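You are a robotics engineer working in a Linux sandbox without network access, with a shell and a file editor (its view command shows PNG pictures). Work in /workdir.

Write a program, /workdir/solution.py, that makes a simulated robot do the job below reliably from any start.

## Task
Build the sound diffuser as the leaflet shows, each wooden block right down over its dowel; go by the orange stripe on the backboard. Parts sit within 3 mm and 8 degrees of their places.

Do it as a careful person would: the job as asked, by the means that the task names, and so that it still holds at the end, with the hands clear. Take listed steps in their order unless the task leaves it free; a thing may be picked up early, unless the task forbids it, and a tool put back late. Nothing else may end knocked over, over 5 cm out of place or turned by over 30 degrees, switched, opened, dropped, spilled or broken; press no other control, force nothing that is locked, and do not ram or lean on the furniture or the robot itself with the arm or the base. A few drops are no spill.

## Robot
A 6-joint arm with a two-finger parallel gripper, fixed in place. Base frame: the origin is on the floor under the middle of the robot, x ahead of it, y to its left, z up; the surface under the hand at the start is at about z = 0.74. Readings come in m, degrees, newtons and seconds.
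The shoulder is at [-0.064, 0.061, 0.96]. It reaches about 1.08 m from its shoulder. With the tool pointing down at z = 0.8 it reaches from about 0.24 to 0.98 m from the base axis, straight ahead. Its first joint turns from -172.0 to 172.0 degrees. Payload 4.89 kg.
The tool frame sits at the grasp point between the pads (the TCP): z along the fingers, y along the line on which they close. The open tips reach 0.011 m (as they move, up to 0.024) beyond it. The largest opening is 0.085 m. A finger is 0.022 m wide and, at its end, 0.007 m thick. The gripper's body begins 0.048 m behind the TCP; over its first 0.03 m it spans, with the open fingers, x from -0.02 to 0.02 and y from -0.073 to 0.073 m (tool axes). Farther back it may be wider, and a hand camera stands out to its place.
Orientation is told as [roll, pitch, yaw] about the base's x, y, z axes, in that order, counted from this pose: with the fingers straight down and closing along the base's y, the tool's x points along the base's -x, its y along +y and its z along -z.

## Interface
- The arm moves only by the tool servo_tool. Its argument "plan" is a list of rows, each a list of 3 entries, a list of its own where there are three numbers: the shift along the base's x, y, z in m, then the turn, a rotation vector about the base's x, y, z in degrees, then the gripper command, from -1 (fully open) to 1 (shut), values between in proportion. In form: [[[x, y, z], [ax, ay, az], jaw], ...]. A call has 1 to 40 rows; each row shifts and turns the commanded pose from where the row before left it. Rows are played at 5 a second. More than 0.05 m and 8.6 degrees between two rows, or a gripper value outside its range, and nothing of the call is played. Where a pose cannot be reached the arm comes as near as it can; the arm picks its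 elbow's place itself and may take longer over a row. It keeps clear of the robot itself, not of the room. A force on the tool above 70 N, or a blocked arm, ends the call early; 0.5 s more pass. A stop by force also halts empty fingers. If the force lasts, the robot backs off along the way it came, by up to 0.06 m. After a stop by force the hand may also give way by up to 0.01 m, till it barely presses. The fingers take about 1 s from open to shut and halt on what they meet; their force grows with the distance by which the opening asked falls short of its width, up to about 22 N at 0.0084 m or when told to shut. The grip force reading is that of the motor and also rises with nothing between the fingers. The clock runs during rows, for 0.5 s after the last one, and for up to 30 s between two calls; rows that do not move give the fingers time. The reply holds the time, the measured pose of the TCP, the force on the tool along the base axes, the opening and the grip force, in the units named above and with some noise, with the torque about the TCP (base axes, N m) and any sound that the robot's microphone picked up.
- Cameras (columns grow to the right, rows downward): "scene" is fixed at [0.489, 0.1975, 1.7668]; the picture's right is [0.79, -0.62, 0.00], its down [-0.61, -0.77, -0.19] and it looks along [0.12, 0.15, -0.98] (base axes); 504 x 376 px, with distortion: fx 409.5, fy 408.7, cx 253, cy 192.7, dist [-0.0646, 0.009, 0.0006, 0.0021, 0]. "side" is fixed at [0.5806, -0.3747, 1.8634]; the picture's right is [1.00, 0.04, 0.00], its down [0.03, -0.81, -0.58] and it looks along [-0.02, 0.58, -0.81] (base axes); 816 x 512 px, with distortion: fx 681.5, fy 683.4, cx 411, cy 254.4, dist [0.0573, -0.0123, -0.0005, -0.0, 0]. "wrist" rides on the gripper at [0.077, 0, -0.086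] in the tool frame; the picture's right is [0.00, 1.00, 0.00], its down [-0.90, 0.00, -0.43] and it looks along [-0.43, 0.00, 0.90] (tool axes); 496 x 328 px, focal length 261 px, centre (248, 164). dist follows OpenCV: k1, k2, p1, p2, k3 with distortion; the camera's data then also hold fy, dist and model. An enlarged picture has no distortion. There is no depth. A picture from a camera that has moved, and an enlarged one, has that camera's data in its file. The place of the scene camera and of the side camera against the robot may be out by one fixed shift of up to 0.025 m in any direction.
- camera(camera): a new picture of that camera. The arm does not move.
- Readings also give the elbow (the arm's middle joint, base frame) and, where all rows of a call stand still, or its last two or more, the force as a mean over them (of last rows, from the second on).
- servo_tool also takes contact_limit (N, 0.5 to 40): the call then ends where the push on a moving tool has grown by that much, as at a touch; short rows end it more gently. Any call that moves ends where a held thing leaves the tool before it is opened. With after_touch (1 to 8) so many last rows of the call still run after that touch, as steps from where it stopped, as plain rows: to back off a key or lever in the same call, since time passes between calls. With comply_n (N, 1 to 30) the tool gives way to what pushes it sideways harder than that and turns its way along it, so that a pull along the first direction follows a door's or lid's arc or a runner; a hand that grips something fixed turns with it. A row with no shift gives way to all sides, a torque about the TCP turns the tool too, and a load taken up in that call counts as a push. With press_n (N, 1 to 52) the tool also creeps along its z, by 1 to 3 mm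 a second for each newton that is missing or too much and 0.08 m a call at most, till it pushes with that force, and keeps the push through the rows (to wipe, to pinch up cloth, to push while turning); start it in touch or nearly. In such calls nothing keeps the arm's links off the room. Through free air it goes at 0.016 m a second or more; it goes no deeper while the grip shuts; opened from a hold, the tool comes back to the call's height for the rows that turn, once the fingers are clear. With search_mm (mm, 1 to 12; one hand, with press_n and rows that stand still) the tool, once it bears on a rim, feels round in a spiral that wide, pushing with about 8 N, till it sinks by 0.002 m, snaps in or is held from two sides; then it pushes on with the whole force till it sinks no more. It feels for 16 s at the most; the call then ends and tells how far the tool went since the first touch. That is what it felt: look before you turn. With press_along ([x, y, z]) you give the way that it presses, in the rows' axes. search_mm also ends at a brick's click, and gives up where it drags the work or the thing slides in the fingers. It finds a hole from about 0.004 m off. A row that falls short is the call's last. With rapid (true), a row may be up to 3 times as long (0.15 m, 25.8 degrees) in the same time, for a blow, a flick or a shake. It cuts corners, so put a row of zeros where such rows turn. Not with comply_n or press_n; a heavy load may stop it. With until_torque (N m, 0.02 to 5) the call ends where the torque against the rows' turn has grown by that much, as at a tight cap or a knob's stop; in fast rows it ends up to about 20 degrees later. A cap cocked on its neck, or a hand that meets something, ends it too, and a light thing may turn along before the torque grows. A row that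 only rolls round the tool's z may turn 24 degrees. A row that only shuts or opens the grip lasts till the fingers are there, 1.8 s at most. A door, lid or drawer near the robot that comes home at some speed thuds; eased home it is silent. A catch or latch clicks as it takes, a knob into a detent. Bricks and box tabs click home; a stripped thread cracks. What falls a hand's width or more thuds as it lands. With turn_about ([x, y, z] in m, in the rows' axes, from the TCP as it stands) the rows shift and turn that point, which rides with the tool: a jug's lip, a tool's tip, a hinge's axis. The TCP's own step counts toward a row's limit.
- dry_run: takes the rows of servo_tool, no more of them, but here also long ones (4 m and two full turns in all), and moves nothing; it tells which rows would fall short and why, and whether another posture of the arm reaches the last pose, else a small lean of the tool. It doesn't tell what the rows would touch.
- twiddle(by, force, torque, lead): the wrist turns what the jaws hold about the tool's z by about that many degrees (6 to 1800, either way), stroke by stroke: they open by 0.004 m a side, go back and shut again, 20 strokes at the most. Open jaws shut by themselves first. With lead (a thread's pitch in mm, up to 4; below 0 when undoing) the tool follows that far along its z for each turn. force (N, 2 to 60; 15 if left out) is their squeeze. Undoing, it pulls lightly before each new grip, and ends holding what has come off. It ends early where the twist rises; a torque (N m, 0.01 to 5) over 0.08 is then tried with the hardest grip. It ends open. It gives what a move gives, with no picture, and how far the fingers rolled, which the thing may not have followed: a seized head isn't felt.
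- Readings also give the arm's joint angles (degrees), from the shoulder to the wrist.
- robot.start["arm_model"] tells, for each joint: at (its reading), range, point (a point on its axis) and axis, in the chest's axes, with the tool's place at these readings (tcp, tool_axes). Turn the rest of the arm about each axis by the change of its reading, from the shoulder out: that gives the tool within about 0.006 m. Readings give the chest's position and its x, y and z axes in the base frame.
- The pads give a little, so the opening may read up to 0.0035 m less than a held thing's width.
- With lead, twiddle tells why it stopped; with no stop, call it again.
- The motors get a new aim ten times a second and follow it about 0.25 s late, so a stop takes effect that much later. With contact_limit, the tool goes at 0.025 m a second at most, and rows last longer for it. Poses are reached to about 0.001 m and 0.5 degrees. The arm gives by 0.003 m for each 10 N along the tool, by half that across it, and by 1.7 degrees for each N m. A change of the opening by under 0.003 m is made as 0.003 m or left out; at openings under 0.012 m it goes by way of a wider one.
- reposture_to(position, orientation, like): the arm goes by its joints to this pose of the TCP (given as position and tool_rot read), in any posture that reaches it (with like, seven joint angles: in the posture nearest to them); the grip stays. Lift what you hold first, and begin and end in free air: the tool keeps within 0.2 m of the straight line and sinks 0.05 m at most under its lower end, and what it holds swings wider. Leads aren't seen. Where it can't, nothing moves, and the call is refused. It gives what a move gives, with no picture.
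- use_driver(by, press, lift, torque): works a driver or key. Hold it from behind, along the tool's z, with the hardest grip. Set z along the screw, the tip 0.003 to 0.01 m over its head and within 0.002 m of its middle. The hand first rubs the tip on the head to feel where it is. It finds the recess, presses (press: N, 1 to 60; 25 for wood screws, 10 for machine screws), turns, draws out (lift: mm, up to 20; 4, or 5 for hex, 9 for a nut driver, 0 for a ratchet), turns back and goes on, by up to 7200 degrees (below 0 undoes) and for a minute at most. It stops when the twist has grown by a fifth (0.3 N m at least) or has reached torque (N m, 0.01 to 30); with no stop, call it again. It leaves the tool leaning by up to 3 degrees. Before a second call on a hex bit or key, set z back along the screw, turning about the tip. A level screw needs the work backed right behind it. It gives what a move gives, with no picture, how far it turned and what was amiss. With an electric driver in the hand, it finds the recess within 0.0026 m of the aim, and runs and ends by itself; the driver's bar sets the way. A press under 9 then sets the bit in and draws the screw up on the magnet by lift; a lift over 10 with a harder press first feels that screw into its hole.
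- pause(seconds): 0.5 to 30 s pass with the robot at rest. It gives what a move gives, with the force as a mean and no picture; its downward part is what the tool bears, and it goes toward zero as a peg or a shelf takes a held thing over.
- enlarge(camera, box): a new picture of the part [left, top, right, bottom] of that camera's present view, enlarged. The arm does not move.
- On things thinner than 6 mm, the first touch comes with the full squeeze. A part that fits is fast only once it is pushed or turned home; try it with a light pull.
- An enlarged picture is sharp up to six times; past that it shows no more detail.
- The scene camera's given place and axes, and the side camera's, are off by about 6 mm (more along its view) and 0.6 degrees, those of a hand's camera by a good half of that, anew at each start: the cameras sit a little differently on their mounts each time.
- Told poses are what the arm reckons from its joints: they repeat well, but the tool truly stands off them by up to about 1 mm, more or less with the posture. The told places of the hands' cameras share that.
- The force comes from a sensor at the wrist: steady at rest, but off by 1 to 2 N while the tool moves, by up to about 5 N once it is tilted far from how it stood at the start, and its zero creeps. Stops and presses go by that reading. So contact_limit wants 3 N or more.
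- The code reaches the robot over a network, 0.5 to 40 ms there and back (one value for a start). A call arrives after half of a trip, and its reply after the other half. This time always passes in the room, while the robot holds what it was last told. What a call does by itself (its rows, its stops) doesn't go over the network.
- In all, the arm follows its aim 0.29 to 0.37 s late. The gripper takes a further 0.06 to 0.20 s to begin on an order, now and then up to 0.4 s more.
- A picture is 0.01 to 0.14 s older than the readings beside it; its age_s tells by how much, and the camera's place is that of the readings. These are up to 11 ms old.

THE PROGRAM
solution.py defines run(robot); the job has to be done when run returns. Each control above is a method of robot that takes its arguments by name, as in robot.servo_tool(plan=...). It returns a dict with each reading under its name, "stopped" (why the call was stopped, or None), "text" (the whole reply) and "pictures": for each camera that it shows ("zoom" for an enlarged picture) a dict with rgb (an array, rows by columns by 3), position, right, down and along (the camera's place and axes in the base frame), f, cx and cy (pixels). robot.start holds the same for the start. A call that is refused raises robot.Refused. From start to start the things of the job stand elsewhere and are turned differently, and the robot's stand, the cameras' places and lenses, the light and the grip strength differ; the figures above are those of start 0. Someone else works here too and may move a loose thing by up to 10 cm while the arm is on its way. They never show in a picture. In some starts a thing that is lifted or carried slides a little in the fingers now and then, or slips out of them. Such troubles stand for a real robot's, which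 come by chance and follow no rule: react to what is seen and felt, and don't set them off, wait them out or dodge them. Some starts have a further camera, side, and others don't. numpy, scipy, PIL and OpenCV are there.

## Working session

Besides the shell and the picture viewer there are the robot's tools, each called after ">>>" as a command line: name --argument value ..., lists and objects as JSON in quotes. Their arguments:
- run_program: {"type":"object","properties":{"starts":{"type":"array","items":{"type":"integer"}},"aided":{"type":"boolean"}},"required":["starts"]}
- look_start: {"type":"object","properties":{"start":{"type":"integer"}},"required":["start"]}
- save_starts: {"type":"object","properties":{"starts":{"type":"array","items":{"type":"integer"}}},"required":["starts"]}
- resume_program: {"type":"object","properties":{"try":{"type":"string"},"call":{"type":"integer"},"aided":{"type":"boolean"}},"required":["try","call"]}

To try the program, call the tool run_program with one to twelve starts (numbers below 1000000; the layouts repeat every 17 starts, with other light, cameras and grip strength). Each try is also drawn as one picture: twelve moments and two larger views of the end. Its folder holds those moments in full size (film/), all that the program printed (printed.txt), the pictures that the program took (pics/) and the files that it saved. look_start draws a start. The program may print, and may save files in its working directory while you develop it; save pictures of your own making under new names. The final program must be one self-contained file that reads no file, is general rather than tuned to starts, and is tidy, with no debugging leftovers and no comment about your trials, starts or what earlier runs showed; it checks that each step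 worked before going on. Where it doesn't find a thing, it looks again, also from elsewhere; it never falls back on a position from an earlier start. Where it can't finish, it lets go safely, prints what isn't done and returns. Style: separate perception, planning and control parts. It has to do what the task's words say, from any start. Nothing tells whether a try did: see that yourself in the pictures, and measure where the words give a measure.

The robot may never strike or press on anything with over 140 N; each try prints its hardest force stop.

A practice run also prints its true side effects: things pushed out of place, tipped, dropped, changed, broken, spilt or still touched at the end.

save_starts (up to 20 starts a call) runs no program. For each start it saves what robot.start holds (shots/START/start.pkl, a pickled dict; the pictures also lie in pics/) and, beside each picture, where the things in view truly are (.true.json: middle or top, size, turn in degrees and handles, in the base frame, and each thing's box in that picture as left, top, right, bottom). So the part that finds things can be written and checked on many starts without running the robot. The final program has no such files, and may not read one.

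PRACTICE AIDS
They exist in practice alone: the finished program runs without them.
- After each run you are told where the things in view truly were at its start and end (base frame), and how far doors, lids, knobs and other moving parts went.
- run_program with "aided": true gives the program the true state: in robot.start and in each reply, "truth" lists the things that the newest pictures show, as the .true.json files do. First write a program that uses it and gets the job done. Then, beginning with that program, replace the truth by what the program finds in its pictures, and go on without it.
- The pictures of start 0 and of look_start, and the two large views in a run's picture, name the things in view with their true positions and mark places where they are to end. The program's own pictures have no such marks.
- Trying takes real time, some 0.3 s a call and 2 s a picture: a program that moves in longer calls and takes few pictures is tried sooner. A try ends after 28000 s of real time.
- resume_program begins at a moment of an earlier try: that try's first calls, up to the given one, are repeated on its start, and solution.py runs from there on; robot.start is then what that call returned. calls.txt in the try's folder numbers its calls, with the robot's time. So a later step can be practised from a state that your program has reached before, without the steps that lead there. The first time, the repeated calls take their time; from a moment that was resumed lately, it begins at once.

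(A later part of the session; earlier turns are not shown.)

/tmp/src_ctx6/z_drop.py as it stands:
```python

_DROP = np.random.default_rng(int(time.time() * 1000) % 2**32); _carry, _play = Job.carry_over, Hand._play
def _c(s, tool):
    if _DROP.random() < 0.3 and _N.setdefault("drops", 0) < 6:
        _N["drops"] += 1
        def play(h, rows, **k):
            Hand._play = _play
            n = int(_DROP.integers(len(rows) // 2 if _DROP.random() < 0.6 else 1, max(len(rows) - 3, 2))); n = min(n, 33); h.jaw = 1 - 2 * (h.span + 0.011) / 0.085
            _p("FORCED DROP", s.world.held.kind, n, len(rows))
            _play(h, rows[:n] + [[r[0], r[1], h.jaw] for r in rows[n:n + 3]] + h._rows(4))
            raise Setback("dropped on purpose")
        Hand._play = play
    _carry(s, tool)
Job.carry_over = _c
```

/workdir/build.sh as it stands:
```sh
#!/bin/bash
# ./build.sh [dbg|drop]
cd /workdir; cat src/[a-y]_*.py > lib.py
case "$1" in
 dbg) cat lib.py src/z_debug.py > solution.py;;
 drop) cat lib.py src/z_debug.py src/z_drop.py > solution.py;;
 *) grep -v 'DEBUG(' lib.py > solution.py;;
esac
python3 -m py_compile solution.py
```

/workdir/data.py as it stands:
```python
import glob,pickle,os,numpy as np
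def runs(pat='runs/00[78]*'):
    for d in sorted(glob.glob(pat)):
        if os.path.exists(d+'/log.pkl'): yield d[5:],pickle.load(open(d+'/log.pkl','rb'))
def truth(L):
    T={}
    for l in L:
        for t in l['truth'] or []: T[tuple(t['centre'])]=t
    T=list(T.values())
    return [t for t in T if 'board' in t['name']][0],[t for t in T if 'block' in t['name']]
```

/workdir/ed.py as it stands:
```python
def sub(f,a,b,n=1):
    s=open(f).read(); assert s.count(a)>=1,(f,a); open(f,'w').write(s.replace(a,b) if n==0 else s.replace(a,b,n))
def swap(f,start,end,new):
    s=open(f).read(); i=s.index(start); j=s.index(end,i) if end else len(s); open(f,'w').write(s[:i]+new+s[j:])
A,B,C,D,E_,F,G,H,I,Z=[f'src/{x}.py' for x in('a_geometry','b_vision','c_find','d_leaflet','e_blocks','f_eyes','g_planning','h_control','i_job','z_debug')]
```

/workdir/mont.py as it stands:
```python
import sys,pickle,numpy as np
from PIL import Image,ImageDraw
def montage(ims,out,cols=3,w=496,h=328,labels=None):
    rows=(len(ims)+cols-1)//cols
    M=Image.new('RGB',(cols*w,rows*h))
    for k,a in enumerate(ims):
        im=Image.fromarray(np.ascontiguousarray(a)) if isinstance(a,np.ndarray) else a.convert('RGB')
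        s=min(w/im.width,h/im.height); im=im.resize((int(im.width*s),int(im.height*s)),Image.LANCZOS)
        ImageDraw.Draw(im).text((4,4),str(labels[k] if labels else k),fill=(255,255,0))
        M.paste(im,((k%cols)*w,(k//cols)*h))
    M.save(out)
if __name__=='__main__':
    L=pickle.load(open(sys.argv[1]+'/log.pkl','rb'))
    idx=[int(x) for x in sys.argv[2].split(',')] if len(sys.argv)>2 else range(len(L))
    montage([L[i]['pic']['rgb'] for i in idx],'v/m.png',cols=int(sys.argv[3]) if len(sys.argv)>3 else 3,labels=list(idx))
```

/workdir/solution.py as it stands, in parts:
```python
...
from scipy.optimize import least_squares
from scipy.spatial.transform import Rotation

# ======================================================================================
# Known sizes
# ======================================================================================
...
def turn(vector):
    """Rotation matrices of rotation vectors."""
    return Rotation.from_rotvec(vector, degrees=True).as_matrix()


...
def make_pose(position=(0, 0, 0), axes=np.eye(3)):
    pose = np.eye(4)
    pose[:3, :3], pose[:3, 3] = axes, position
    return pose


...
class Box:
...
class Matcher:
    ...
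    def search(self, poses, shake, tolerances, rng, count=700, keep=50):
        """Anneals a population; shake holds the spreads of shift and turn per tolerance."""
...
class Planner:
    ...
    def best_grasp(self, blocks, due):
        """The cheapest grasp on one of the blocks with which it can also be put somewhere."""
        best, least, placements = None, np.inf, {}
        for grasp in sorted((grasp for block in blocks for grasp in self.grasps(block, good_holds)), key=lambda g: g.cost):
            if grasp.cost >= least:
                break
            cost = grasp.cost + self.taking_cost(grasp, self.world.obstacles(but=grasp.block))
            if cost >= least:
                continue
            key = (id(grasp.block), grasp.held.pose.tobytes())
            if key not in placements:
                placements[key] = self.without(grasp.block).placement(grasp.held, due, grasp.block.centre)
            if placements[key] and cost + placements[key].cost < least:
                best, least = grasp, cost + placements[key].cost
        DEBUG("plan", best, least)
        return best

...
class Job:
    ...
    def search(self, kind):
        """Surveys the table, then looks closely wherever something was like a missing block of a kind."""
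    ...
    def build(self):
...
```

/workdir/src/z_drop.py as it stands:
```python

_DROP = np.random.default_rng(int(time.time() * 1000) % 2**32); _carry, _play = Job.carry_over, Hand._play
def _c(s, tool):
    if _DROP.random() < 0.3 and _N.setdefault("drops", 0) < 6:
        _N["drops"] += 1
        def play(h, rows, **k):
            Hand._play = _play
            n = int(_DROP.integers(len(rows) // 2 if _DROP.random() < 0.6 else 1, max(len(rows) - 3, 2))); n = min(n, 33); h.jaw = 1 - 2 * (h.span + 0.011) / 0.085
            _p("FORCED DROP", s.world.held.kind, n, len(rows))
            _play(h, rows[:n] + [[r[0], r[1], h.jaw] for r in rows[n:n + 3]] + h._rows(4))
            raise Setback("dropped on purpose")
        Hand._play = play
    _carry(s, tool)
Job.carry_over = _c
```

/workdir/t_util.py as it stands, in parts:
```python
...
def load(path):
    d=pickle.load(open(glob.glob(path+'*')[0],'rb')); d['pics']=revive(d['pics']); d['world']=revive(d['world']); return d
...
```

```bash
cd /workdir && cat > resume_world.py <<'E'
"""python3 resume_world.py RUN DUMP : dbg build that starts from a dumped world (practice only)"""
import sys, subprocess, re
from t_util import *
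run, name = sys.argv[1:3]
d = load(f'runs/{run}/{name}'); w = d['world']
line = [l for l in open(f'runs/{run}/dbg.txt') if ' mount ' in l][-1]
v = [np.array(x.split(), float) for x in re.findall(r'\[([^\]]*)\]', line)[1:3]]
subprocess.run(['./build.sh', sys.argv[3] if len(sys.argv) > 3 else 'dbg'])
L = lambda a: f'np.array({np.asarray(a).tolist()})'
B = lambda b: f'Box({L(b.pose)}, {L(b.half)})'
open('solution.py', 'a').write(f'''
RESUME_MODEL = {d['start']['arm_model']!r}
def _fb(s):
    w = s.world; w.board = {L(w.board)}; w.plan = {w.plan!r}; w.seated = {w.seated!r}; w.leaflet = {B(w.leaflet)}; w.mat = {B(w.mat)}
    s.eyes.mount = make_pose({L(v[0] / 1000)}, turn({L(v[1])})); s.eyes.cast = {L(d['pics'][0].cast)}
    return True
Job.find_board = _fb; Job.read_plan = lambda s: True
''')
E
python3 resume_world.py 025_start81 d14 && tail -8 solution.py | cut -c1-300; grep -n "^58[5-9]\|^59[01]" runs/025_start81/calls.txt | cut -c1-150
```

```text
    finally: pickle.dump(_HELD, open("held.pkl", "wb")); _p(f"END cpu{time.process_time():.0f}")

RESUME_MODEL = {'at': [34.47, 4.53, 0.0, 92.82, 97.33, 90.01, 34.43], 'range': [[-170.0, 170.0], [-95.0, 112.0], [0.0, 0.0], [2.0, 164.0], [-66.0, 273.0], [-170.0, 170.0], [-175.0, 175.0]], 'point': [[0.06, 0.0, 0.0], [-0.0181, 0.1138, 0.0], [-0.0181, 0.1138, 0.0], [0.0837, 0.0248, 0.4237], [0.4042,
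def _fb(s):
    w = s.world; w.board = np.array([[0.7057271104034344, 0.7084837445328411, 0.00017138941078193552, 0.7316467221452576], [-0.7084837636607727, 0.7057270718868924, 0.00023798111849756537, 0.4482468870963651], [4.765160693771484e-05, -0.00028937634189025384, 0.9999999569953192, 0.7689746627970971], 
    s.eyes.mount = make_pose(np.array([0.0008399999999999999, -0.0008, -0.002]), turn(np.array([-0.12, 0.24, -0.15]))); s.eyes.cast = np.array([0.05281524732708931, -0.06156530603766441])
    return True
Job.find_board = _fb; Job.read_plan = lambda s: True
585:585 1131.0 s camera
586:586 1134.8 s servo_tool
587:587 1134.8 s camera
588:588 1138.7 s servo_tool
589:589 1138.7 s camera
590:590 1150.3 s servo_tool
591:591 1152.1 s servo_tool
```

>>> resume_program --try "025_start81" --call 589 --aided true

```text
start 81: the program ran to its end; ended at 1562 s after 233 calls; force stops 0; side effects: none; picture: runs/028_start81/film.png
truly, at the start (base frame, m): diffuser backboard middle [0.729, 0.446, 0.766], turned -45.0 degrees; diffuser block middle [0.568, 0.472, 0.763], turned 30.0 degrees; diffuser block middle [0.762, 0.198, 0.759], turned -129.0 degrees; diffuser block middle [0.828, 0.161, 0.763], turned -92.0 degrees; diffuser block middle [0.432, 0.552, 0.776], turned 43.0 degrees; diffuser block middle [0.506, 0.533, 0.763], turned 137.0 degrees; diffuser block middle [0.788, 0.299, 0.776], turned 121.0 degrees; diffuser block middle [0.629, 0.559, 0.776], turned -47.0 degrees; diffuser block middle [0.867, 0.252, 0.776], turned -151.0 degrees; diffuser block middle [0.936, 0.192, 0.788], turned 63.0 degrees; diffuser block middle [0.496, 0.647, 0.788], turned 15.0 degrees; diffuser block middle [0.574, 0.614, 0.788], turned -47.0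 degrees; diffuser block middle [0.839, 0.371, 0.788], turned -166.0 degrees; diffuser block middle [0.938, 0.315, 0.801], turned 160.0 degrees; diffuser block middle [1.015, 0.3, 0.801], turned -46.0 degrees; diffuser block middle [0.583, 0.733, 0.801], turned -43.0 degrees
truly, at the end (base frame, m): diffuser backboard middle [0.729, 0.446, 0.766], turned -45.0 degrees; diffuser block middle [0.703, 0.505, 0.781], turned -45.0 degrees; diffuser block middle [0.788, 0.477, 0.781], turned 45.0 degrees; diffuser block middle [0.732, 0.364, 0.781], turned -135.0 degrees; diffuser block middle [0.731, 0.421, 0.794], turned 45.0 degrees; diffuser block middle [0.676, 0.421, 0.781], turned 45.0 degrees; diffuser block middle [0.648, 0.449, 0.794], turned 45.0 degrees; diffuser block middle [0.733, 0.477, 0.794], turned -135.0 degrees; diffuser block middle [0.816, 0.449, 0.794], turned -135.0 degrees; diffuser block middle [0.732, 0.533, 0.806], turned 46.0 degrees; diffuser block middle [0.789, 0.421, 0.806], turned -45.0 degrees; diffuser block middle [0.704, 0.449, 0.806], turned -44.0 degrees; diffuser block middle [0.703, 0.392, 0.806], turned 45.0 degrees; diffuser block middle [0.76, 0.392, 0.819], turned -135.0 degrees; diffuser block middle [0.676, 0.477, 0.819], turned 45.0 degrees; diffuser block middle [0.76, 0.505, 0.819], turned -45.0 degrees
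Done: all blocks are down on their dowels as the leaflet shows.
```

```bash
cd /workdir && grep -n "chunk\|SETBACK\|PLAN" runs/028_start81/dbg.txt | cut -c1-140; rm -rf runs/028*/pics; ./build.sh && wc -l solution.py && awk 'length>120{print FILENAME": "FNR": "length}' solution.py; python3 -m pyflakes solution.py 2>&1 | head; sed -n 150,359p src/b_vision.py
```

```text
21:[21] PLAN teal [703.11 391.72 806.49] tilt0 pitch0 open0.055999999999999994 cost30.0 cpu10
28:[39] PLAN cream [564.62 529.38 764.27] tilt0 pitch0 open0.055999999999999994 cost2.0 cpu11
41:[61] PLAN teal [468.64 575.26 789.01] tilt0 pitch0 open0.055999999999999994 cost0.3 cpu12
53:[82] PLAN brown [581.98 732.15 801.36] tilt0 pitch8 open0.055999999999999994 cost1.2 cpu13
65:[103] PLAN brown [936.94 314.68 802.42] tilt0 pitch23 open0.055999999999999994 cost3.4 cpu14
87:[134] PLAN brown [1014.71  299.27  801.82] tilt0 pitch38 open0.055999999999999994 cost5.6 cpu16
108:[165] PLAN brown [854.82 303.15 771.28] tilt90 pitch75 open0.055999999999999994 cost69.8 cpu18
115:[183] PLAN brown [562.14 552.95 771.64] tilt91 pitch45 open0.055999999999999994 cost36.3 cpu26
122:[201] PLAN brown [528.05 583.66 801.6 ] tilt0 pitch0 open0.055999999999999994 cost0.2 cpu27
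131:[217] chunk 52 0 [0.61 0.01 0.26] [0. 0. 0.]
2320 solution.py
solution.py: 1752: 123
python3.13: No module named pyflakes
        dx, dy = cv2.Sobel(logs, -1, 1, 0) / 8, cv2.Sobel(logs, -1, 0, 1) / 8
        xx, yy, xy = (dx * dx).mean(2), (dy * dy).mean(2), (dx * dy).mean(2)
        double = np.arctan2(2 * xy, xx - yy)
        slope = np.sqrt(np.hypot(xx - yy, 2 * xy))
        across = np.stack([np.cos(double / 2), np.sin(double / 2)], -1)
        grid = np.stack(np.meshgrid(*map(np.arange, self.size)), -1) + 0.5
        ridge = (slope >= lookup(slope, grid + across * 0.8)) & (slope > lookup(slope, grid - across * 0.8))
        weight = ridge * slope ** 2 / (slope ** 2 + 0.012 ** 2)
        return np.stack([weight * np.cos(double), weight * np.sin(double)], -1).astype(np.float32)

    def edges(self, sigma):
        """Edge directions as doubled angles, spread so that a clear straight edge gives 1."""
        sigma = 2 ** (round(2 * np.log2(max(sigma, 1.0))) / 2)
        thin = self._cached("thin", self._thin_edges)
        return self._cached(sigma, lambda: blurred(thin, sigma) * np.float32(sigma * 2.5))


@dataclass
class Model:
    """Points on a thing's edges and coloured patches, in its own frame."""
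    points: np.ndarray
    tangents: np.ndarray
    sides: np.ndarray  # two normals a point; it shows where one of them faces the camera
    weights: np.ndarray
    patches: np.ndarray
    normals: np.ndarray
    colours: np.ndarray

    def __add__(self, other):
        return Model(*map(np.concatenate, zip(vars(self).values(), vars(other).values())))


def box_model(box, colour, spacing, top_only=False, weight=1.0):
    edges, patches, axes = [], [], np.eye(3)
    for along, (i, j) in ((0, (1, 2)), (1, (0, 2)), (2, (0, 1))):
        count = max(2, int(round(2 * box.half[along] / spacing)))
        for a, b in itertools.product((-1, 1), repeat=2):
            if top_only and (j != 2 or b < 0):
                continue
            for t in (np.arange(count) + 0.5) / count * 1.8 - 0.9:
                place = (axes[along] * t + axes[i] * a + axes[j] * b) * box.half
                edges.append((place, axes[along], (axes[i] * a, axes[j] * b)))
        for side in (-1, 1):
            if top_only and (along != 2 or side < 0):
                continue
            for a, b in itertools.product((-0.55, 0.55), repeat=2):
                place = (axes[along] * side + axes[i] * a + axes[j] * b) * box.half
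                patches.append((place, axes[along] * side))
    points, tangents, sides = map(np.array, zip(*edges))
    places, normals = map(np.array, zip(*patches))
    turned = box.pose[:3, :3].T
    return Model(carry(box.pose, points), tangents @ turned, sides @ turned,
                 np.full(len(points), weight), carry(box.pose, places), normals @ turned,
                 np.array([colour] * len(places)))


def block_model(kind, spacing):
    return box_model(Box(make_pose(), block_half(kind)), kind, spacing)


def dowel_model(cell):
    """The rim's far half, which stands out against the dark backboard."""
    outward = np.array([level_direction(a) for a in range(0, 360, 36)])
    top = cell_place(cell) + UP * DOWEL_HEIGHT
    facing = unit(0.12 * UP - outward)
    return Model(top + outward * DOWEL_RADIUS - UP * DOWEL_CHAMFER, np.cross(UP, outward),
                 np.stack([facing, facing], 1), np.full(len(outward), 0.5),
                 top[None], UP[None], np.array(["wood"]))


def board_model(seated, fine, dowel_rims):
    spacing = 0.008 if fine else 0.03
    slab = box_model(Box.between(SLAB_LOW, SLAB_HIGH), "grey", spacing, top_only=True)
    slab.patches = np.array([[x, y, 0] for x in (-0.086, 0.086) for y in (-0.04, 0.06)])
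    stripe = box_model(Box.between(STRIPE_LOW, STRIPE_HIGH), "orange", spacing, top_only=True)
    model = slab + stripe
    for cell in CELLS:
        if cell in seated:
            box = Box(seat_pose(cell, seated[cell]), block_half(seated[cell]))
            part = box_model(box, seated[cell], spacing, top_only=not fine, weight=0.4)
        else:
            part = dowel_model(cell)
            part.weights *= dowel_rims
        model = model + part
    return model


class Matcher:
    """Rates many poses of one model against some pictures at once."""

    def __init__(self, model, pictures, screens=()):
        self.model = model
        self.views = [(picture, picture.depth_map(screens)) for picture in pictures]

    def rate(self, poses, tolerance):
        """For each pose: how well the edges fit, how well the colours, and how much shows."""
        model = self.model
        axes = poses[:, :3, :3].transpose(0, 2, 1).astype(np.float32)
        places = poses[:, None, :3, 3].astype(np.float32)
        points, patches = model.points @ axes + places, model.patches @ axes + places
        ahead = points + 0.001 * (model.tangents @ axes)
        middle = np.median(places[:, 0], axis=0)
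        sums = np.zeros((5, len(poses)))
        for picture, depth_map in self.views:
            eye = np.einsum("nij,nj->ni", axes, picture.position - places[:, 0])
            reach = np.linalg.norm(eye, axis=1, keepdims=True)
            a, b = [(eye @ model.sides[:, k].T - (model.sides[:, k] * model.points).sum(1)) / reach
                    for k in (0, 1)]
            pixels, depth = picture.project(points)
            step = picture.project(ahead)[0] - pixels
            length = np.linalg.norm(step, axis=-1) + 1e-9
            scale = picture.scale_at(middle)
            weight = (np.maximum(a, b) > 0.05) * model.weights * length / (0.001 * scale)
            whole = weight.sum(1) + 1e-9
            weight = weight * picture.open_to_view(depth_map, pixels, depth)
            field_ = lookup(picture.edges(tolerance * scale), pixels)
            x, y = step[..., 0] / length, step[..., 1] / length
            fit = np.clip(field_[..., 0] * (y * y - x * x) - field_[..., 1] * 2 * x * y, 0, 1)
            sums[0] += (weight * fit).sum(1) / whole
            sums[1] += weight.sum(1) / whole

            pixels, depth = picture.project(patches)
            facing = (eye @ model.normals.T - (model.normals * model.patches).sum(1)) / reach
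            weight = np.maximum(facing - 0.1, 0) * picture.open_to_view(depth_map, pixels, depth)
            for name in set(model.colours):
                mine = model.colours == name
                sums[2] += (weight[:, mine] * lookup(picture.colour(name), pixels[:, mine])).sum(1)
            sums[3] += weight.sum(1)
        return sums[0] / (sums[1] + 0.005), sums[2] / (sums[3] + 0.05), sums[1]

    def merit(self, poses, tolerance):
        edges, colour, shown = self.rate(poses, tolerance)
        enough = np.minimum(1.0, shown / (0.35 * min(len(self.views), 3)))
        return edges * (0.15 + 0.85 * colour) * enough

    def search(self, poses, shake, tolerances, rng, count=700, keep=50):
        """Anneals a population; shake holds the spreads of shift and turn per tolerance."""
        for tolerance in tolerances:
            merits = np.concatenate([self.merit(part, tolerance) for part in
                                     np.array_split(poses, 1 + len(poses) // 1500)])
            best = poses[np.argsort(-merits)[:keep]]
            poses = best[np.arange(count) % len(best)].copy()
            noise = rng.normal(size=(count, 6)) * shake * tolerance * rng.uniform(0.3, 1.2, (count, 1))
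            noise[:len(best)] = 0
            poses[:, :3, 3] += noise[:, :3]
            poses[:, :3, :3] = turn(noise[:, 3:]) @ poses[:, :3, :3]
        return best


def measure_edges(picture, model, pose, screens, window):
    """Finds the model's edges within a window: model points, image normals, pixels, weights."""
    points = carry(pose, model.points)
    view = unit(carry(inverse(pose), picture.position) - model.points)
    facing = np.einsum("nki,ni->nk", model.sides, view)
    sliver = (facing.min(1) > -0.04) & (facing.min(1) < max(0.04, window / min(HEIGHT.values())))
    use = (facing.max(1) > 0.08) & ~sliver & (model.weights > 0)
    use[use] = picture.shows(points[use], screens)
    pixels = picture.project(points[use])[0]
    tangent = unit(picture.project(points[use] + 0.001 * model.tangents[use] @ pose[:3, :3].T)[0] - pixels)
    normal = tangent[:, ::-1] * [1, -1]
    scale = picture.scale_at(pose[:3, 3])
    reach = max(window * scale, 1.5)
    offsets = np.arange(-np.ceil(reach) - 2, np.ceil(reach) + 2.1, 0.5)
    taps = np.linspace(-1, 1, 5) * max(0.001 * scale, 1.0)
    grid = (pixels[:, None, None] + offsets[None, :, None, None] * normal[:, None, None]
            + taps[None, None, :, None] * tangent[:, None, None])
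    profile = lookup(picture.rgb, grid).mean(2)
    slope = np.linalg.norm(profile[:, 4:] - profile[:, :-4], axis=2) / np.sqrt(3)
    contrast = slope / (profile[:, 2:-2].mean(2) + 2 * LOG_FLOOR)
    offsets = offsets[2:-2]
    peak = np.zeros_like(slope, bool)
    peak[:, 1:-1] = (slope[:, 1:-1] >= slope[:, :-2]) & (slope[:, 1:-1] > slope[:, 2:])
    strength = peak * contrast / (contrast + 0.06)
    best = np.argmax(strength * np.exp(-0.5 * (offsets / reach) ** 2), axis=1).clip(1, len(offsets) - 2)
    rows = np.arange(len(best))
    before, at, after = slope[rows, best - 1], slope[rows, best], slope[rows, best + 1]
    fine = np.clip(0.25 * (after - before) / np.maximum(2 * at - before - after, 1e-6), -0.25, 0.25)
    found = pixels + (offsets[best] + fine)[:, None] * normal
    return model.points[use], normal, found, strength[rows, best] * model.weights[use]


def refine(model, pose, pictures, screens=(), windows=WIDE_WINDOWS, stiffness=(1e-3,) * 6):
    """Draws the pose onto the pictures' edges.

    stiffness holds it to where it began, along and about the base axes, in units of one
    edge point for a millimetre or a degree.
    """
    units = np.array([0.001] * 3 + [1.0] * 3)
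    total = np.zeros(6)
    for window in windows:
        found = [(picture, measure_edges(picture, model, pose, screens, window)) for picture in pictures]
        for _ in range(3):
            normal_matrix = np.diag(stiffness) + 0.01 * np.eye(6)
            pull = -np.array(stiffness) * total
            for picture, (own, normal, pixels, weight) in found:
                points = carry(pose, own)
                projected, depth = picture.project(points)
                miss = ((pixels - projected) * normal).sum(1) * depth / picture.focal[0]
                flat = (projected - picture.centre) / picture.focal
                way = np.c_[normal, -(normal * flat).sum(1)] @ picture.pose[:3, :3].T
                rows = np.c_[way, np.radians(np.cross(points - pose[:3, 3], way)) * 1000]
                slack = max(0.35 * window, 0.5 / picture.scale_at(pose[:3, 3]))
                weight = weight / (1 + (miss / slack) ** 2)
                normal_matrix = normal_matrix + (rows * weight[:, None]).T @ rows
                pull = pull + (rows * weight[:, None]).T @ (miss * 1000)
            step = np.linalg.solve(normal_matrix, pull)
            total += step
            pose = nudged(pose, (step * units)[:3], step[3:])
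    return pose
```

```bash
cd /workdir && cat src/c_find.py src/d_leaflet.py
```

```text
# ======================================================================================
# Perception: the backboard, the mat and the camera's mount
# ======================================================================================

LEVEL = (1e-3, 1e-3, 1e-3, 1e4, 1e4, 1e-3)
LEVEL_AT_HEIGHT = (1e-3, 1e-3, 1e4, 1e4, 1e4, 1e-3)
USUAL_CAST = np.array([-0.06, 0.03])  # the middle of what cameras make of grey


def search_board(pictures, seated, guess, spread, swing, rng, screens=(), height_known=True):
    """The best pose within spread and swing of a guess, with its merit."""
    count = int(np.clip((spread / 0.005) ** 2 * swing / 2, 600, 20000))
    poses = np.repeat(guess[None], count, 0)
    poses[1:, :2, 3] += rng.uniform(-spread, spread, (count - 1, 2))
    poses[1:, :3, :3] = turn(rng.uniform(-swing, swing, (count - 1, 1)) * UP) @ guess[:3, :3]
    shake = np.array([1, 1, 0 if height_known else 1, 0, 0, 600.0])
    matcher = Matcher(board_model(seated, fine=False, dowel_rims=False), pictures, screens)
    best = matcher.search(poses, shake, (0.005, 0.004, 0.003, 0.002, 0.001), rng, 400, 30)[0]
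    return track_board(pictures, seated, best, screens, height_known)


def track_board(pictures, seated, guess, screens=(), height_known=True):
    """The pose close to a guess, with its merit."""
    close = min(picture.scale_at(guess[:3, 3]) for picture in pictures) > 900
    model = board_model(seated, fine=True, dowel_rims=close)
    screens = list(screens) + [Box(guess @ seat_pose(cell, kind), block_half(kind) - 0.0003)
                               for cell, kind in seated.items()]
    pose = refine(model, guess, pictures, screens, stiffness=LEVEL_AT_HEIGHT if height_known else LEVEL)
    edges, colour, shown = Matcher(model, pictures, screens).rate(pose[None], 0.0012 if seated else 0.0008)
    return pose, float(edges[0] * (0.3 + 0.7 * colour[0]) * min(1.0, shown[0] / 0.04))


def level_grid(centre, half, step):
    """Points of a level square grid, rows along y."""
    ticks = np.arange(-half, half, step)
    x, y = np.meshgrid(ticks, ticks)
    return np.stack([x, y, np.zeros_like(x)], -1) + centre


def peaks(image, count, radius, floor):
    """Row and column of the highest spots of a map that lie a radius apart."""
    image, found = image.astype(np.float32), []
    while len(found) < count and image.max() > floor:
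        row, column = np.unravel_index(np.argmax(image), image.shape)
        found.append((row, column))
        cv2.circle(image, (int(column), int(row)), int(radius), floor, -1)
    return found


def spot_board(picture, rng):
    """Looks for the bare backboard anywhere in a picture, starting from dark grey patches.

    Gives its pose, the merit and the cast that makes it grey.
    """
    height = TABLE_Z + MAT_THICKNESS - SLAB_LOW[2]
    ray = picture.rays(picture.size / 2)
    grid = level_grid(picture.position + ray * (height - picture.position[2]) / ray[2], 0.7, 0.004)
    pixels = picture.project(grid)[0]
    light = np.clip(lookup(picture.brightness(), pixels), 3.6, None)
    dark = cv2.blur(light, (75, 75)) - cv2.blur(light, (43, 43))
    chroma = lookup(picture.chroma(), pixels) + picture.cast
    grey = (np.linalg.norm(chroma - USUAL_CAST, axis=2) < 0.3) & picture.contains(pixels)
    best = (None, 0.0, picture.cast)
    for row, column in peaks(dark * cv2.blur(np.float32(grey), (43, 43)), 8, 18, 0.01):
        patch = chroma[max(row - 15, 0):row + 15, max(column - 15, 0):column + 15]
        picture.set_cast(np.median(patch, axis=(0, 1)))
        pose, merit = search_board([picture], {}, make_pose(grid[row, column]), 0.025, 180, rng, height_known=False)
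        if merit > best[1] and abs(pose[2, 3] - height) < 0.06:
            best = (pose, merit, picture.cast)
        if best[1] > 0.55:
            break
    return best


def fit_mount(pictures, poses):
    """The wrist camera's true place against its told one, and the backboard's pose.

    Each picture comes with the backboard's pose as that picture alone has it.
    """
    model = board_model({}, fine=True, dowel_rims=True)
    found = []
    for picture, pose in zip(pictures, poses):
        pose = refine(model, pose, [picture], windows=(0.0015, 0.001, 0.001))
        found.append((picture, *measure_edges(picture, model, pose, (), 0.001)))

    def unpack(values):
        return (make_pose(values[:3] * 0.001, turn(values[3:6])),
                nudged(poses[0], values[6:9] * 0.001, UP * values[9]))

    def misses(values):
        mount, board = unpack(values)
        parts = [values[:3] / 5, values[3:6] / 0.5]
        for picture, own, normal, pixels, weight in found:
            points = carry(picture.pose @ inverse(mount) @ inverse(picture.pose) @ board, own)
            parts.append(((picture.project(points)[0] - pixels) * normal).sum(1) * np.sqrt(weight))
        return np.concatenate(parts)

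    result = least_squares(misses, np.zeros(10), loss="soft_l1", f_scale=0.7)
    return (*unpack(result.x), float(np.median(np.abs(result.fun))))


def colour_cast(pictures, board):
    """By how much the pictures' cast has to change to make the mat round the backboard grey."""
    ring = np.array([[x, y, SLAB_LOW[2]] for x in np.linspace(-0.115, 0.115, 12) for y in (-0.115, 0.11)])
    points = carry(board, np.concatenate([ring, ring[:, [1, 0, 2]]]))
    chroma = np.concatenate([np.zeros((1, 2))] + [
        lookup(picture.chroma(), picture.project(points[picture.shows(points)])[0]) for picture in pictures])
    return np.median(chroma[np.linalg.norm(chroma, axis=1) < 0.22], axis=0)


def find_mat(pictures, world):
    """The rectangle round the backboard that holds the most grey and the least wood."""
    step, half = 0.004, 0.56
    grid = level_grid(np.r_[world.board[:2, 3], world.mat_z], half, step)
    total, count = np.zeros((2, *grid.shape[:2]), np.float32)
    for picture in pictures:
        pixels, depth = picture.project(grid)
        seen = picture.open_to_view(picture.depth_map(world.screens()), pixels, depth)
        total += seen * lookup(picture.colour("grey") - picture.colour("wood"), pixels)
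        count += seen
    evidence = total / (count + 0.1) - 0.1
    middle = len(grid) // 2

    def best_span(line):
        low = middle - np.argmax(np.cumsum(line[middle::-1]))
        return low, middle + np.argmax(np.cumsum(line[middle:])) + 1

    def best_rectangle(yaw):
        spin = cv2.getRotationMatrix2D((middle, middle), yaw, 1.0)
        turned = cv2.warpAffine(evidence, spin, evidence.shape, borderValue=-0.1)
        rows = (middle - 32, middle + 32)
        for _ in range(3):
            columns = best_span(np.maximum(turned[slice(*rows)].sum(0), known_grey))
            rows = best_span(np.maximum(turned[:, slice(*columns)].sum(1), known_grey))
        return turned[slice(*rows), slice(*columns)].sum(), yaw, columns, rows

    known_grey = np.where(np.abs(np.arange(len(grid)) - middle) * step < SLAB_HIGH[0], 1.0, -np.inf)
    _, yaw, columns, rows = max(map(best_rectangle, np.arange(0.0, 90.0, 1.0)))
    low, high = (np.array([columns, rows]).T - middle - 0.5) * step
    mat = Box.between((*(low - MAT_RIM), -MAT_THICKNESS), (*(high + MAT_RIM), 0.0))
    return mat.moved(make_pose(grid[middle, middle], turn(UP * yaw)))

# ======================================================================================
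# Perception: the leaflet
# ======================================================================================

# Printed colours against the paper: log(R/G), log(B/G) and log brightness.
INKS = {"cream": (0.10, -0.27, -0.25), "orange": (0.48, -0.62, -0.60),
        "teal": (-0.55, -0.02, -0.70), "brown": (0.33, -0.20, -1.15)}
PLAN_CORNERS = np.array([[SLAB_LOW[0], SLAB_LOW[1]], [SLAB_LOW[0], SLAB_HIGH[1]],
                         [SLAB_HIGH[0], SLAB_HIGH[1]], [SLAB_HIGH[0], SLAB_LOW[1]]], np.float32)


@dataclass
class Reading:
    """The leaflet's view from above, as one picture shows it."""
    plan: dict
    doubt: float
    pose: np.ndarray  # of the printed backboard


def dark_quadrangles(picture):
    """Outlines of dark four-sided patches, clockwise as seen."""
    grey = blurred(picture.rgb.max(2), 0.7)
    for level in np.percentile(grey, 97) * np.array([0.3, 0.38, 0.46, 0.55, 0.65]):
        for width in (1, 3):
            mask = cv2.morphologyEx(np.uint8(grey < level), cv2.MORPH_OPEN, np.ones((width, width)))
            for contour in cv2.findContours(mask, cv2.RETR_LIST, cv2.CHAIN_APPROX_SIMPLE)[0]:
                hull = cv2.convexHull(contour, clockwise=False)
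                area = cv2.contourArea(hull)
                corners = cv2.approxPolyDP(hull, 0.025 * cv2.arcLength(hull, True), True)
                if area > 1500 and len(corners) == 4 and cv2.contourArea(corners) > 0.9 * area:
                    yield corners[:, 0].astype(np.float32) + 0.5


def decode_plan(picture, corners):
    """The plan within corners that begin at the stripe's left end, with how doubtful it is."""
    homography = cv2.getPerspectiveTransform(PLAN_CORNERS, corners)

    def colours(points):
        points = np.array(points, np.float32)
        pixels = cv2.perspectiveTransform(points.reshape(-1, 1, 2), homography).reshape(points.shape)
        rgb = lookup(picture.rgb, pixels)
        return np.concatenate([log_chroma(rgb), np.log(rgb[..., 1:2] + LOG_FLOOR)], -1)

    paper = np.median(colours([(x, y) for x in (-0.104, 0.104) for y in (-0.06, 0, 0.06)]), axis=0)
    spots = np.array(list(itertools.product((-0.009, 0, 0.009), repeat=2)))
    cells = colours([cell_place(cell)[:2] + spots for cell in CELLS]) - paper
    stripe = colours([[(x, y) for y in (-0.094, -0.092, -0.09)] for x in (-0.06, -0.02, 0.02, 0.06)])
    redness = ((stripe - paper)[..., 0] - (stripe - paper)[..., 1]).max(1).min()
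    inks = np.array([INKS[kind] for kind in KINDS])
    misses = np.linalg.norm((cells[:, :, None] - inks) * [1, 1, 0.4], axis=3)
    misses = np.percentile(misses, 75, axis=1)
    ranked = np.sort(misses, axis=1)
    plan = {cell: KINDS[k] for cell, k in zip(CELLS, misses.argmin(1))}
    sound = redness > 0.45 and len(set(plan.values())) > 2
    return plan, float((ranked[:, 0] / ranked[:, 1]).max()) if sound else np.inf


def read_leaflet(picture):
    """The least doubtful reading of the view from above, or None."""
    found = [(*decode_plan(picture, corners), corners) for outline in dark_quadrangles(picture)
             for corners in (np.roll(outline, k, axis=0) for k in range(4))]
    plan, doubt, corners = min(found, key=lambda item: item[1], default=(None, np.inf, None))
    if doubt > 0.7:
        return None
    printed = np.c_[PLAN_CORNERS * PLAN_SCALE, np.zeros(4)]
    flat = np.ascontiguousarray((corners - picture.centre) / picture.focal)
    _, rotations, places, _ = cv2.solvePnPGeneric(printed, flat, np.eye(3), None, flags=cv2.SOLVEPNP_IPPE)
    poses = [picture.pose @ make_pose(place.ravel(), cv2.Rodrigues(rotation)[0])
             for rotation, place in zip(rotations, places)]
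    return Reading(plan, doubt, min(poses, key=lambda pose: abs(pose[2, 0]) - 0.3 * pose[2, 1]))
```

```bash
cd /workdir && sed -n 1752p solution.py; python3 - <<'E'
from ed import *
sub(G,'''        best, least, placements = None, np.inf, {}
        for grasp in sorted((grasp for block in blocks for grasp in self.grasps(block, good_holds)), key=lambda g: g.cost):
''','''        best, least, placements = None, np.inf, {}
        grasps = [grasp for block in blocks for grasp in self.grasps(block, good_holds)]
        for grasp in sorted(grasps, key=lambda grasp: grasp.cost):
''')
E
./build.sh; cat > lint.py <<'E'
import ast, re, collections
src=open('solution.py').read(); t=ast.parse(src)
uses=collections.Counter()
for n in ast.walk(t):
    if isinstance(n,ast.Name) and isinstance(n.ctx,ast.Load): uses[n.id]+=1
    if isinstance(n,ast.Attribute) and isinstance(n.ctx,ast.Load): uses[n.attr]+=1
for n in ast.walk(t):
    if isinstance(n,(ast.FunctionDef,ast.ClassDef)) and not uses[n.name] and not n.name.startswith('__'): print('unused def',n.name)
    if isinstance(n,ast.alias) and not uses[(n.asname or n.name).split('.')[0]]: print('unused import',n.name)
    if isinstance(n,ast.Name) and isinstance(n.ctx,ast.Store) and not uses[n.id] and n.id!='_': print('unused name',n.id,n.lineno)
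    if isinstance(n,ast.Attribute) and isinstance(n.ctx,ast.Store) and not uses[n.attr]: print('unused attr',n.attr,n.lineno)
    if isinstance(n,ast.FunctionDef):
        loads={m.id for m in ast.walk(n) if isinstance(m,ast.Name) and isinstance(m.ctx,ast.Load)}
        for m in ast.walk(n):
            if isinstance(m,ast.Name) and isinstance(m.ctx,ast.Store) and m.id not in loads and m.id!='_': print('unused local',n.name,m.id,m.lineno)
        for a in n.args.args:
            if a.arg not in loads and a.arg!='self': print('unused arg',n.name,a.arg)
L=src.split('\n')
for i,l in enumerate(L):
    if len(l)>120: print('long',i+1)
    if l!=l.rstrip(): print('trailing',i+1)
    if l.startswith('# ====') and not L[i-1].startswith('#') and (L[i-1] or L[i-2] or not L[i-3]): print('blank lines before',i+1,L[i+1])
print([l for l in L if re.search(r'DEBUG|truth|pickle|open\(',l)])
E
python3 lint.py
```

```text
        for grasp in sorted((grasp for block in blocks for grasp in self.grasps(block, good_holds)), key=lambda g: g.cost):
unused def run
blank lines before 17 # Known sizes
blank lines before 323 # Perception: pictures, models and fitting
blank lines before 824 # Perception: the leaflet
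blank lines before 897 # Perception: the blocks
[]
```

```bash
cd /workdir && python3 - <<'E'
from ed import *
sub(A,'import Rotation\n\n# ===','import Rotation\n\n\n# ===')
for f in (B,C,D,E_,F,G,H,I):
    s=open(f).read().strip('\n'); open(f,'w').write('\n\n'+s+'\n')
s=open(A).read().rstrip('\n'); open(A,'w').write(s+'\n')
E
./build.sh; python3 lint.py; grep -n -A6 "def sits_well" solution.py; grep -n -B3 -A3 "Perception: taking pictures" solution.py; cp solution.py /tmp/final_v1.py
```

```text
unused def run
[]
1117:def sits_well(block, world, cell):
1118-    """A block may be turned a little more where no other has yet to go down beside it."""
1119-    aside, up, turned, tilted = misfit(block, world.seat(cell))
1120-    most_turn = 3.5 if world.has_open_neighbour(cell) else 6.5
1121-    return aside < 0.0025 and abs(up) < 0.004 and turned < most_turn and tilted < 5.0
1122-
1123-
1122-
1123-
1124-# ======================================================================================
1125:# Perception: taking pictures and keeping the beliefs up to date
1126-# ======================================================================================
1127-
1128-BOARD_FOUND, BOARD_STAYS = 0.47, 0.38  # merits: of a new place, and of the old one where none is better
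```

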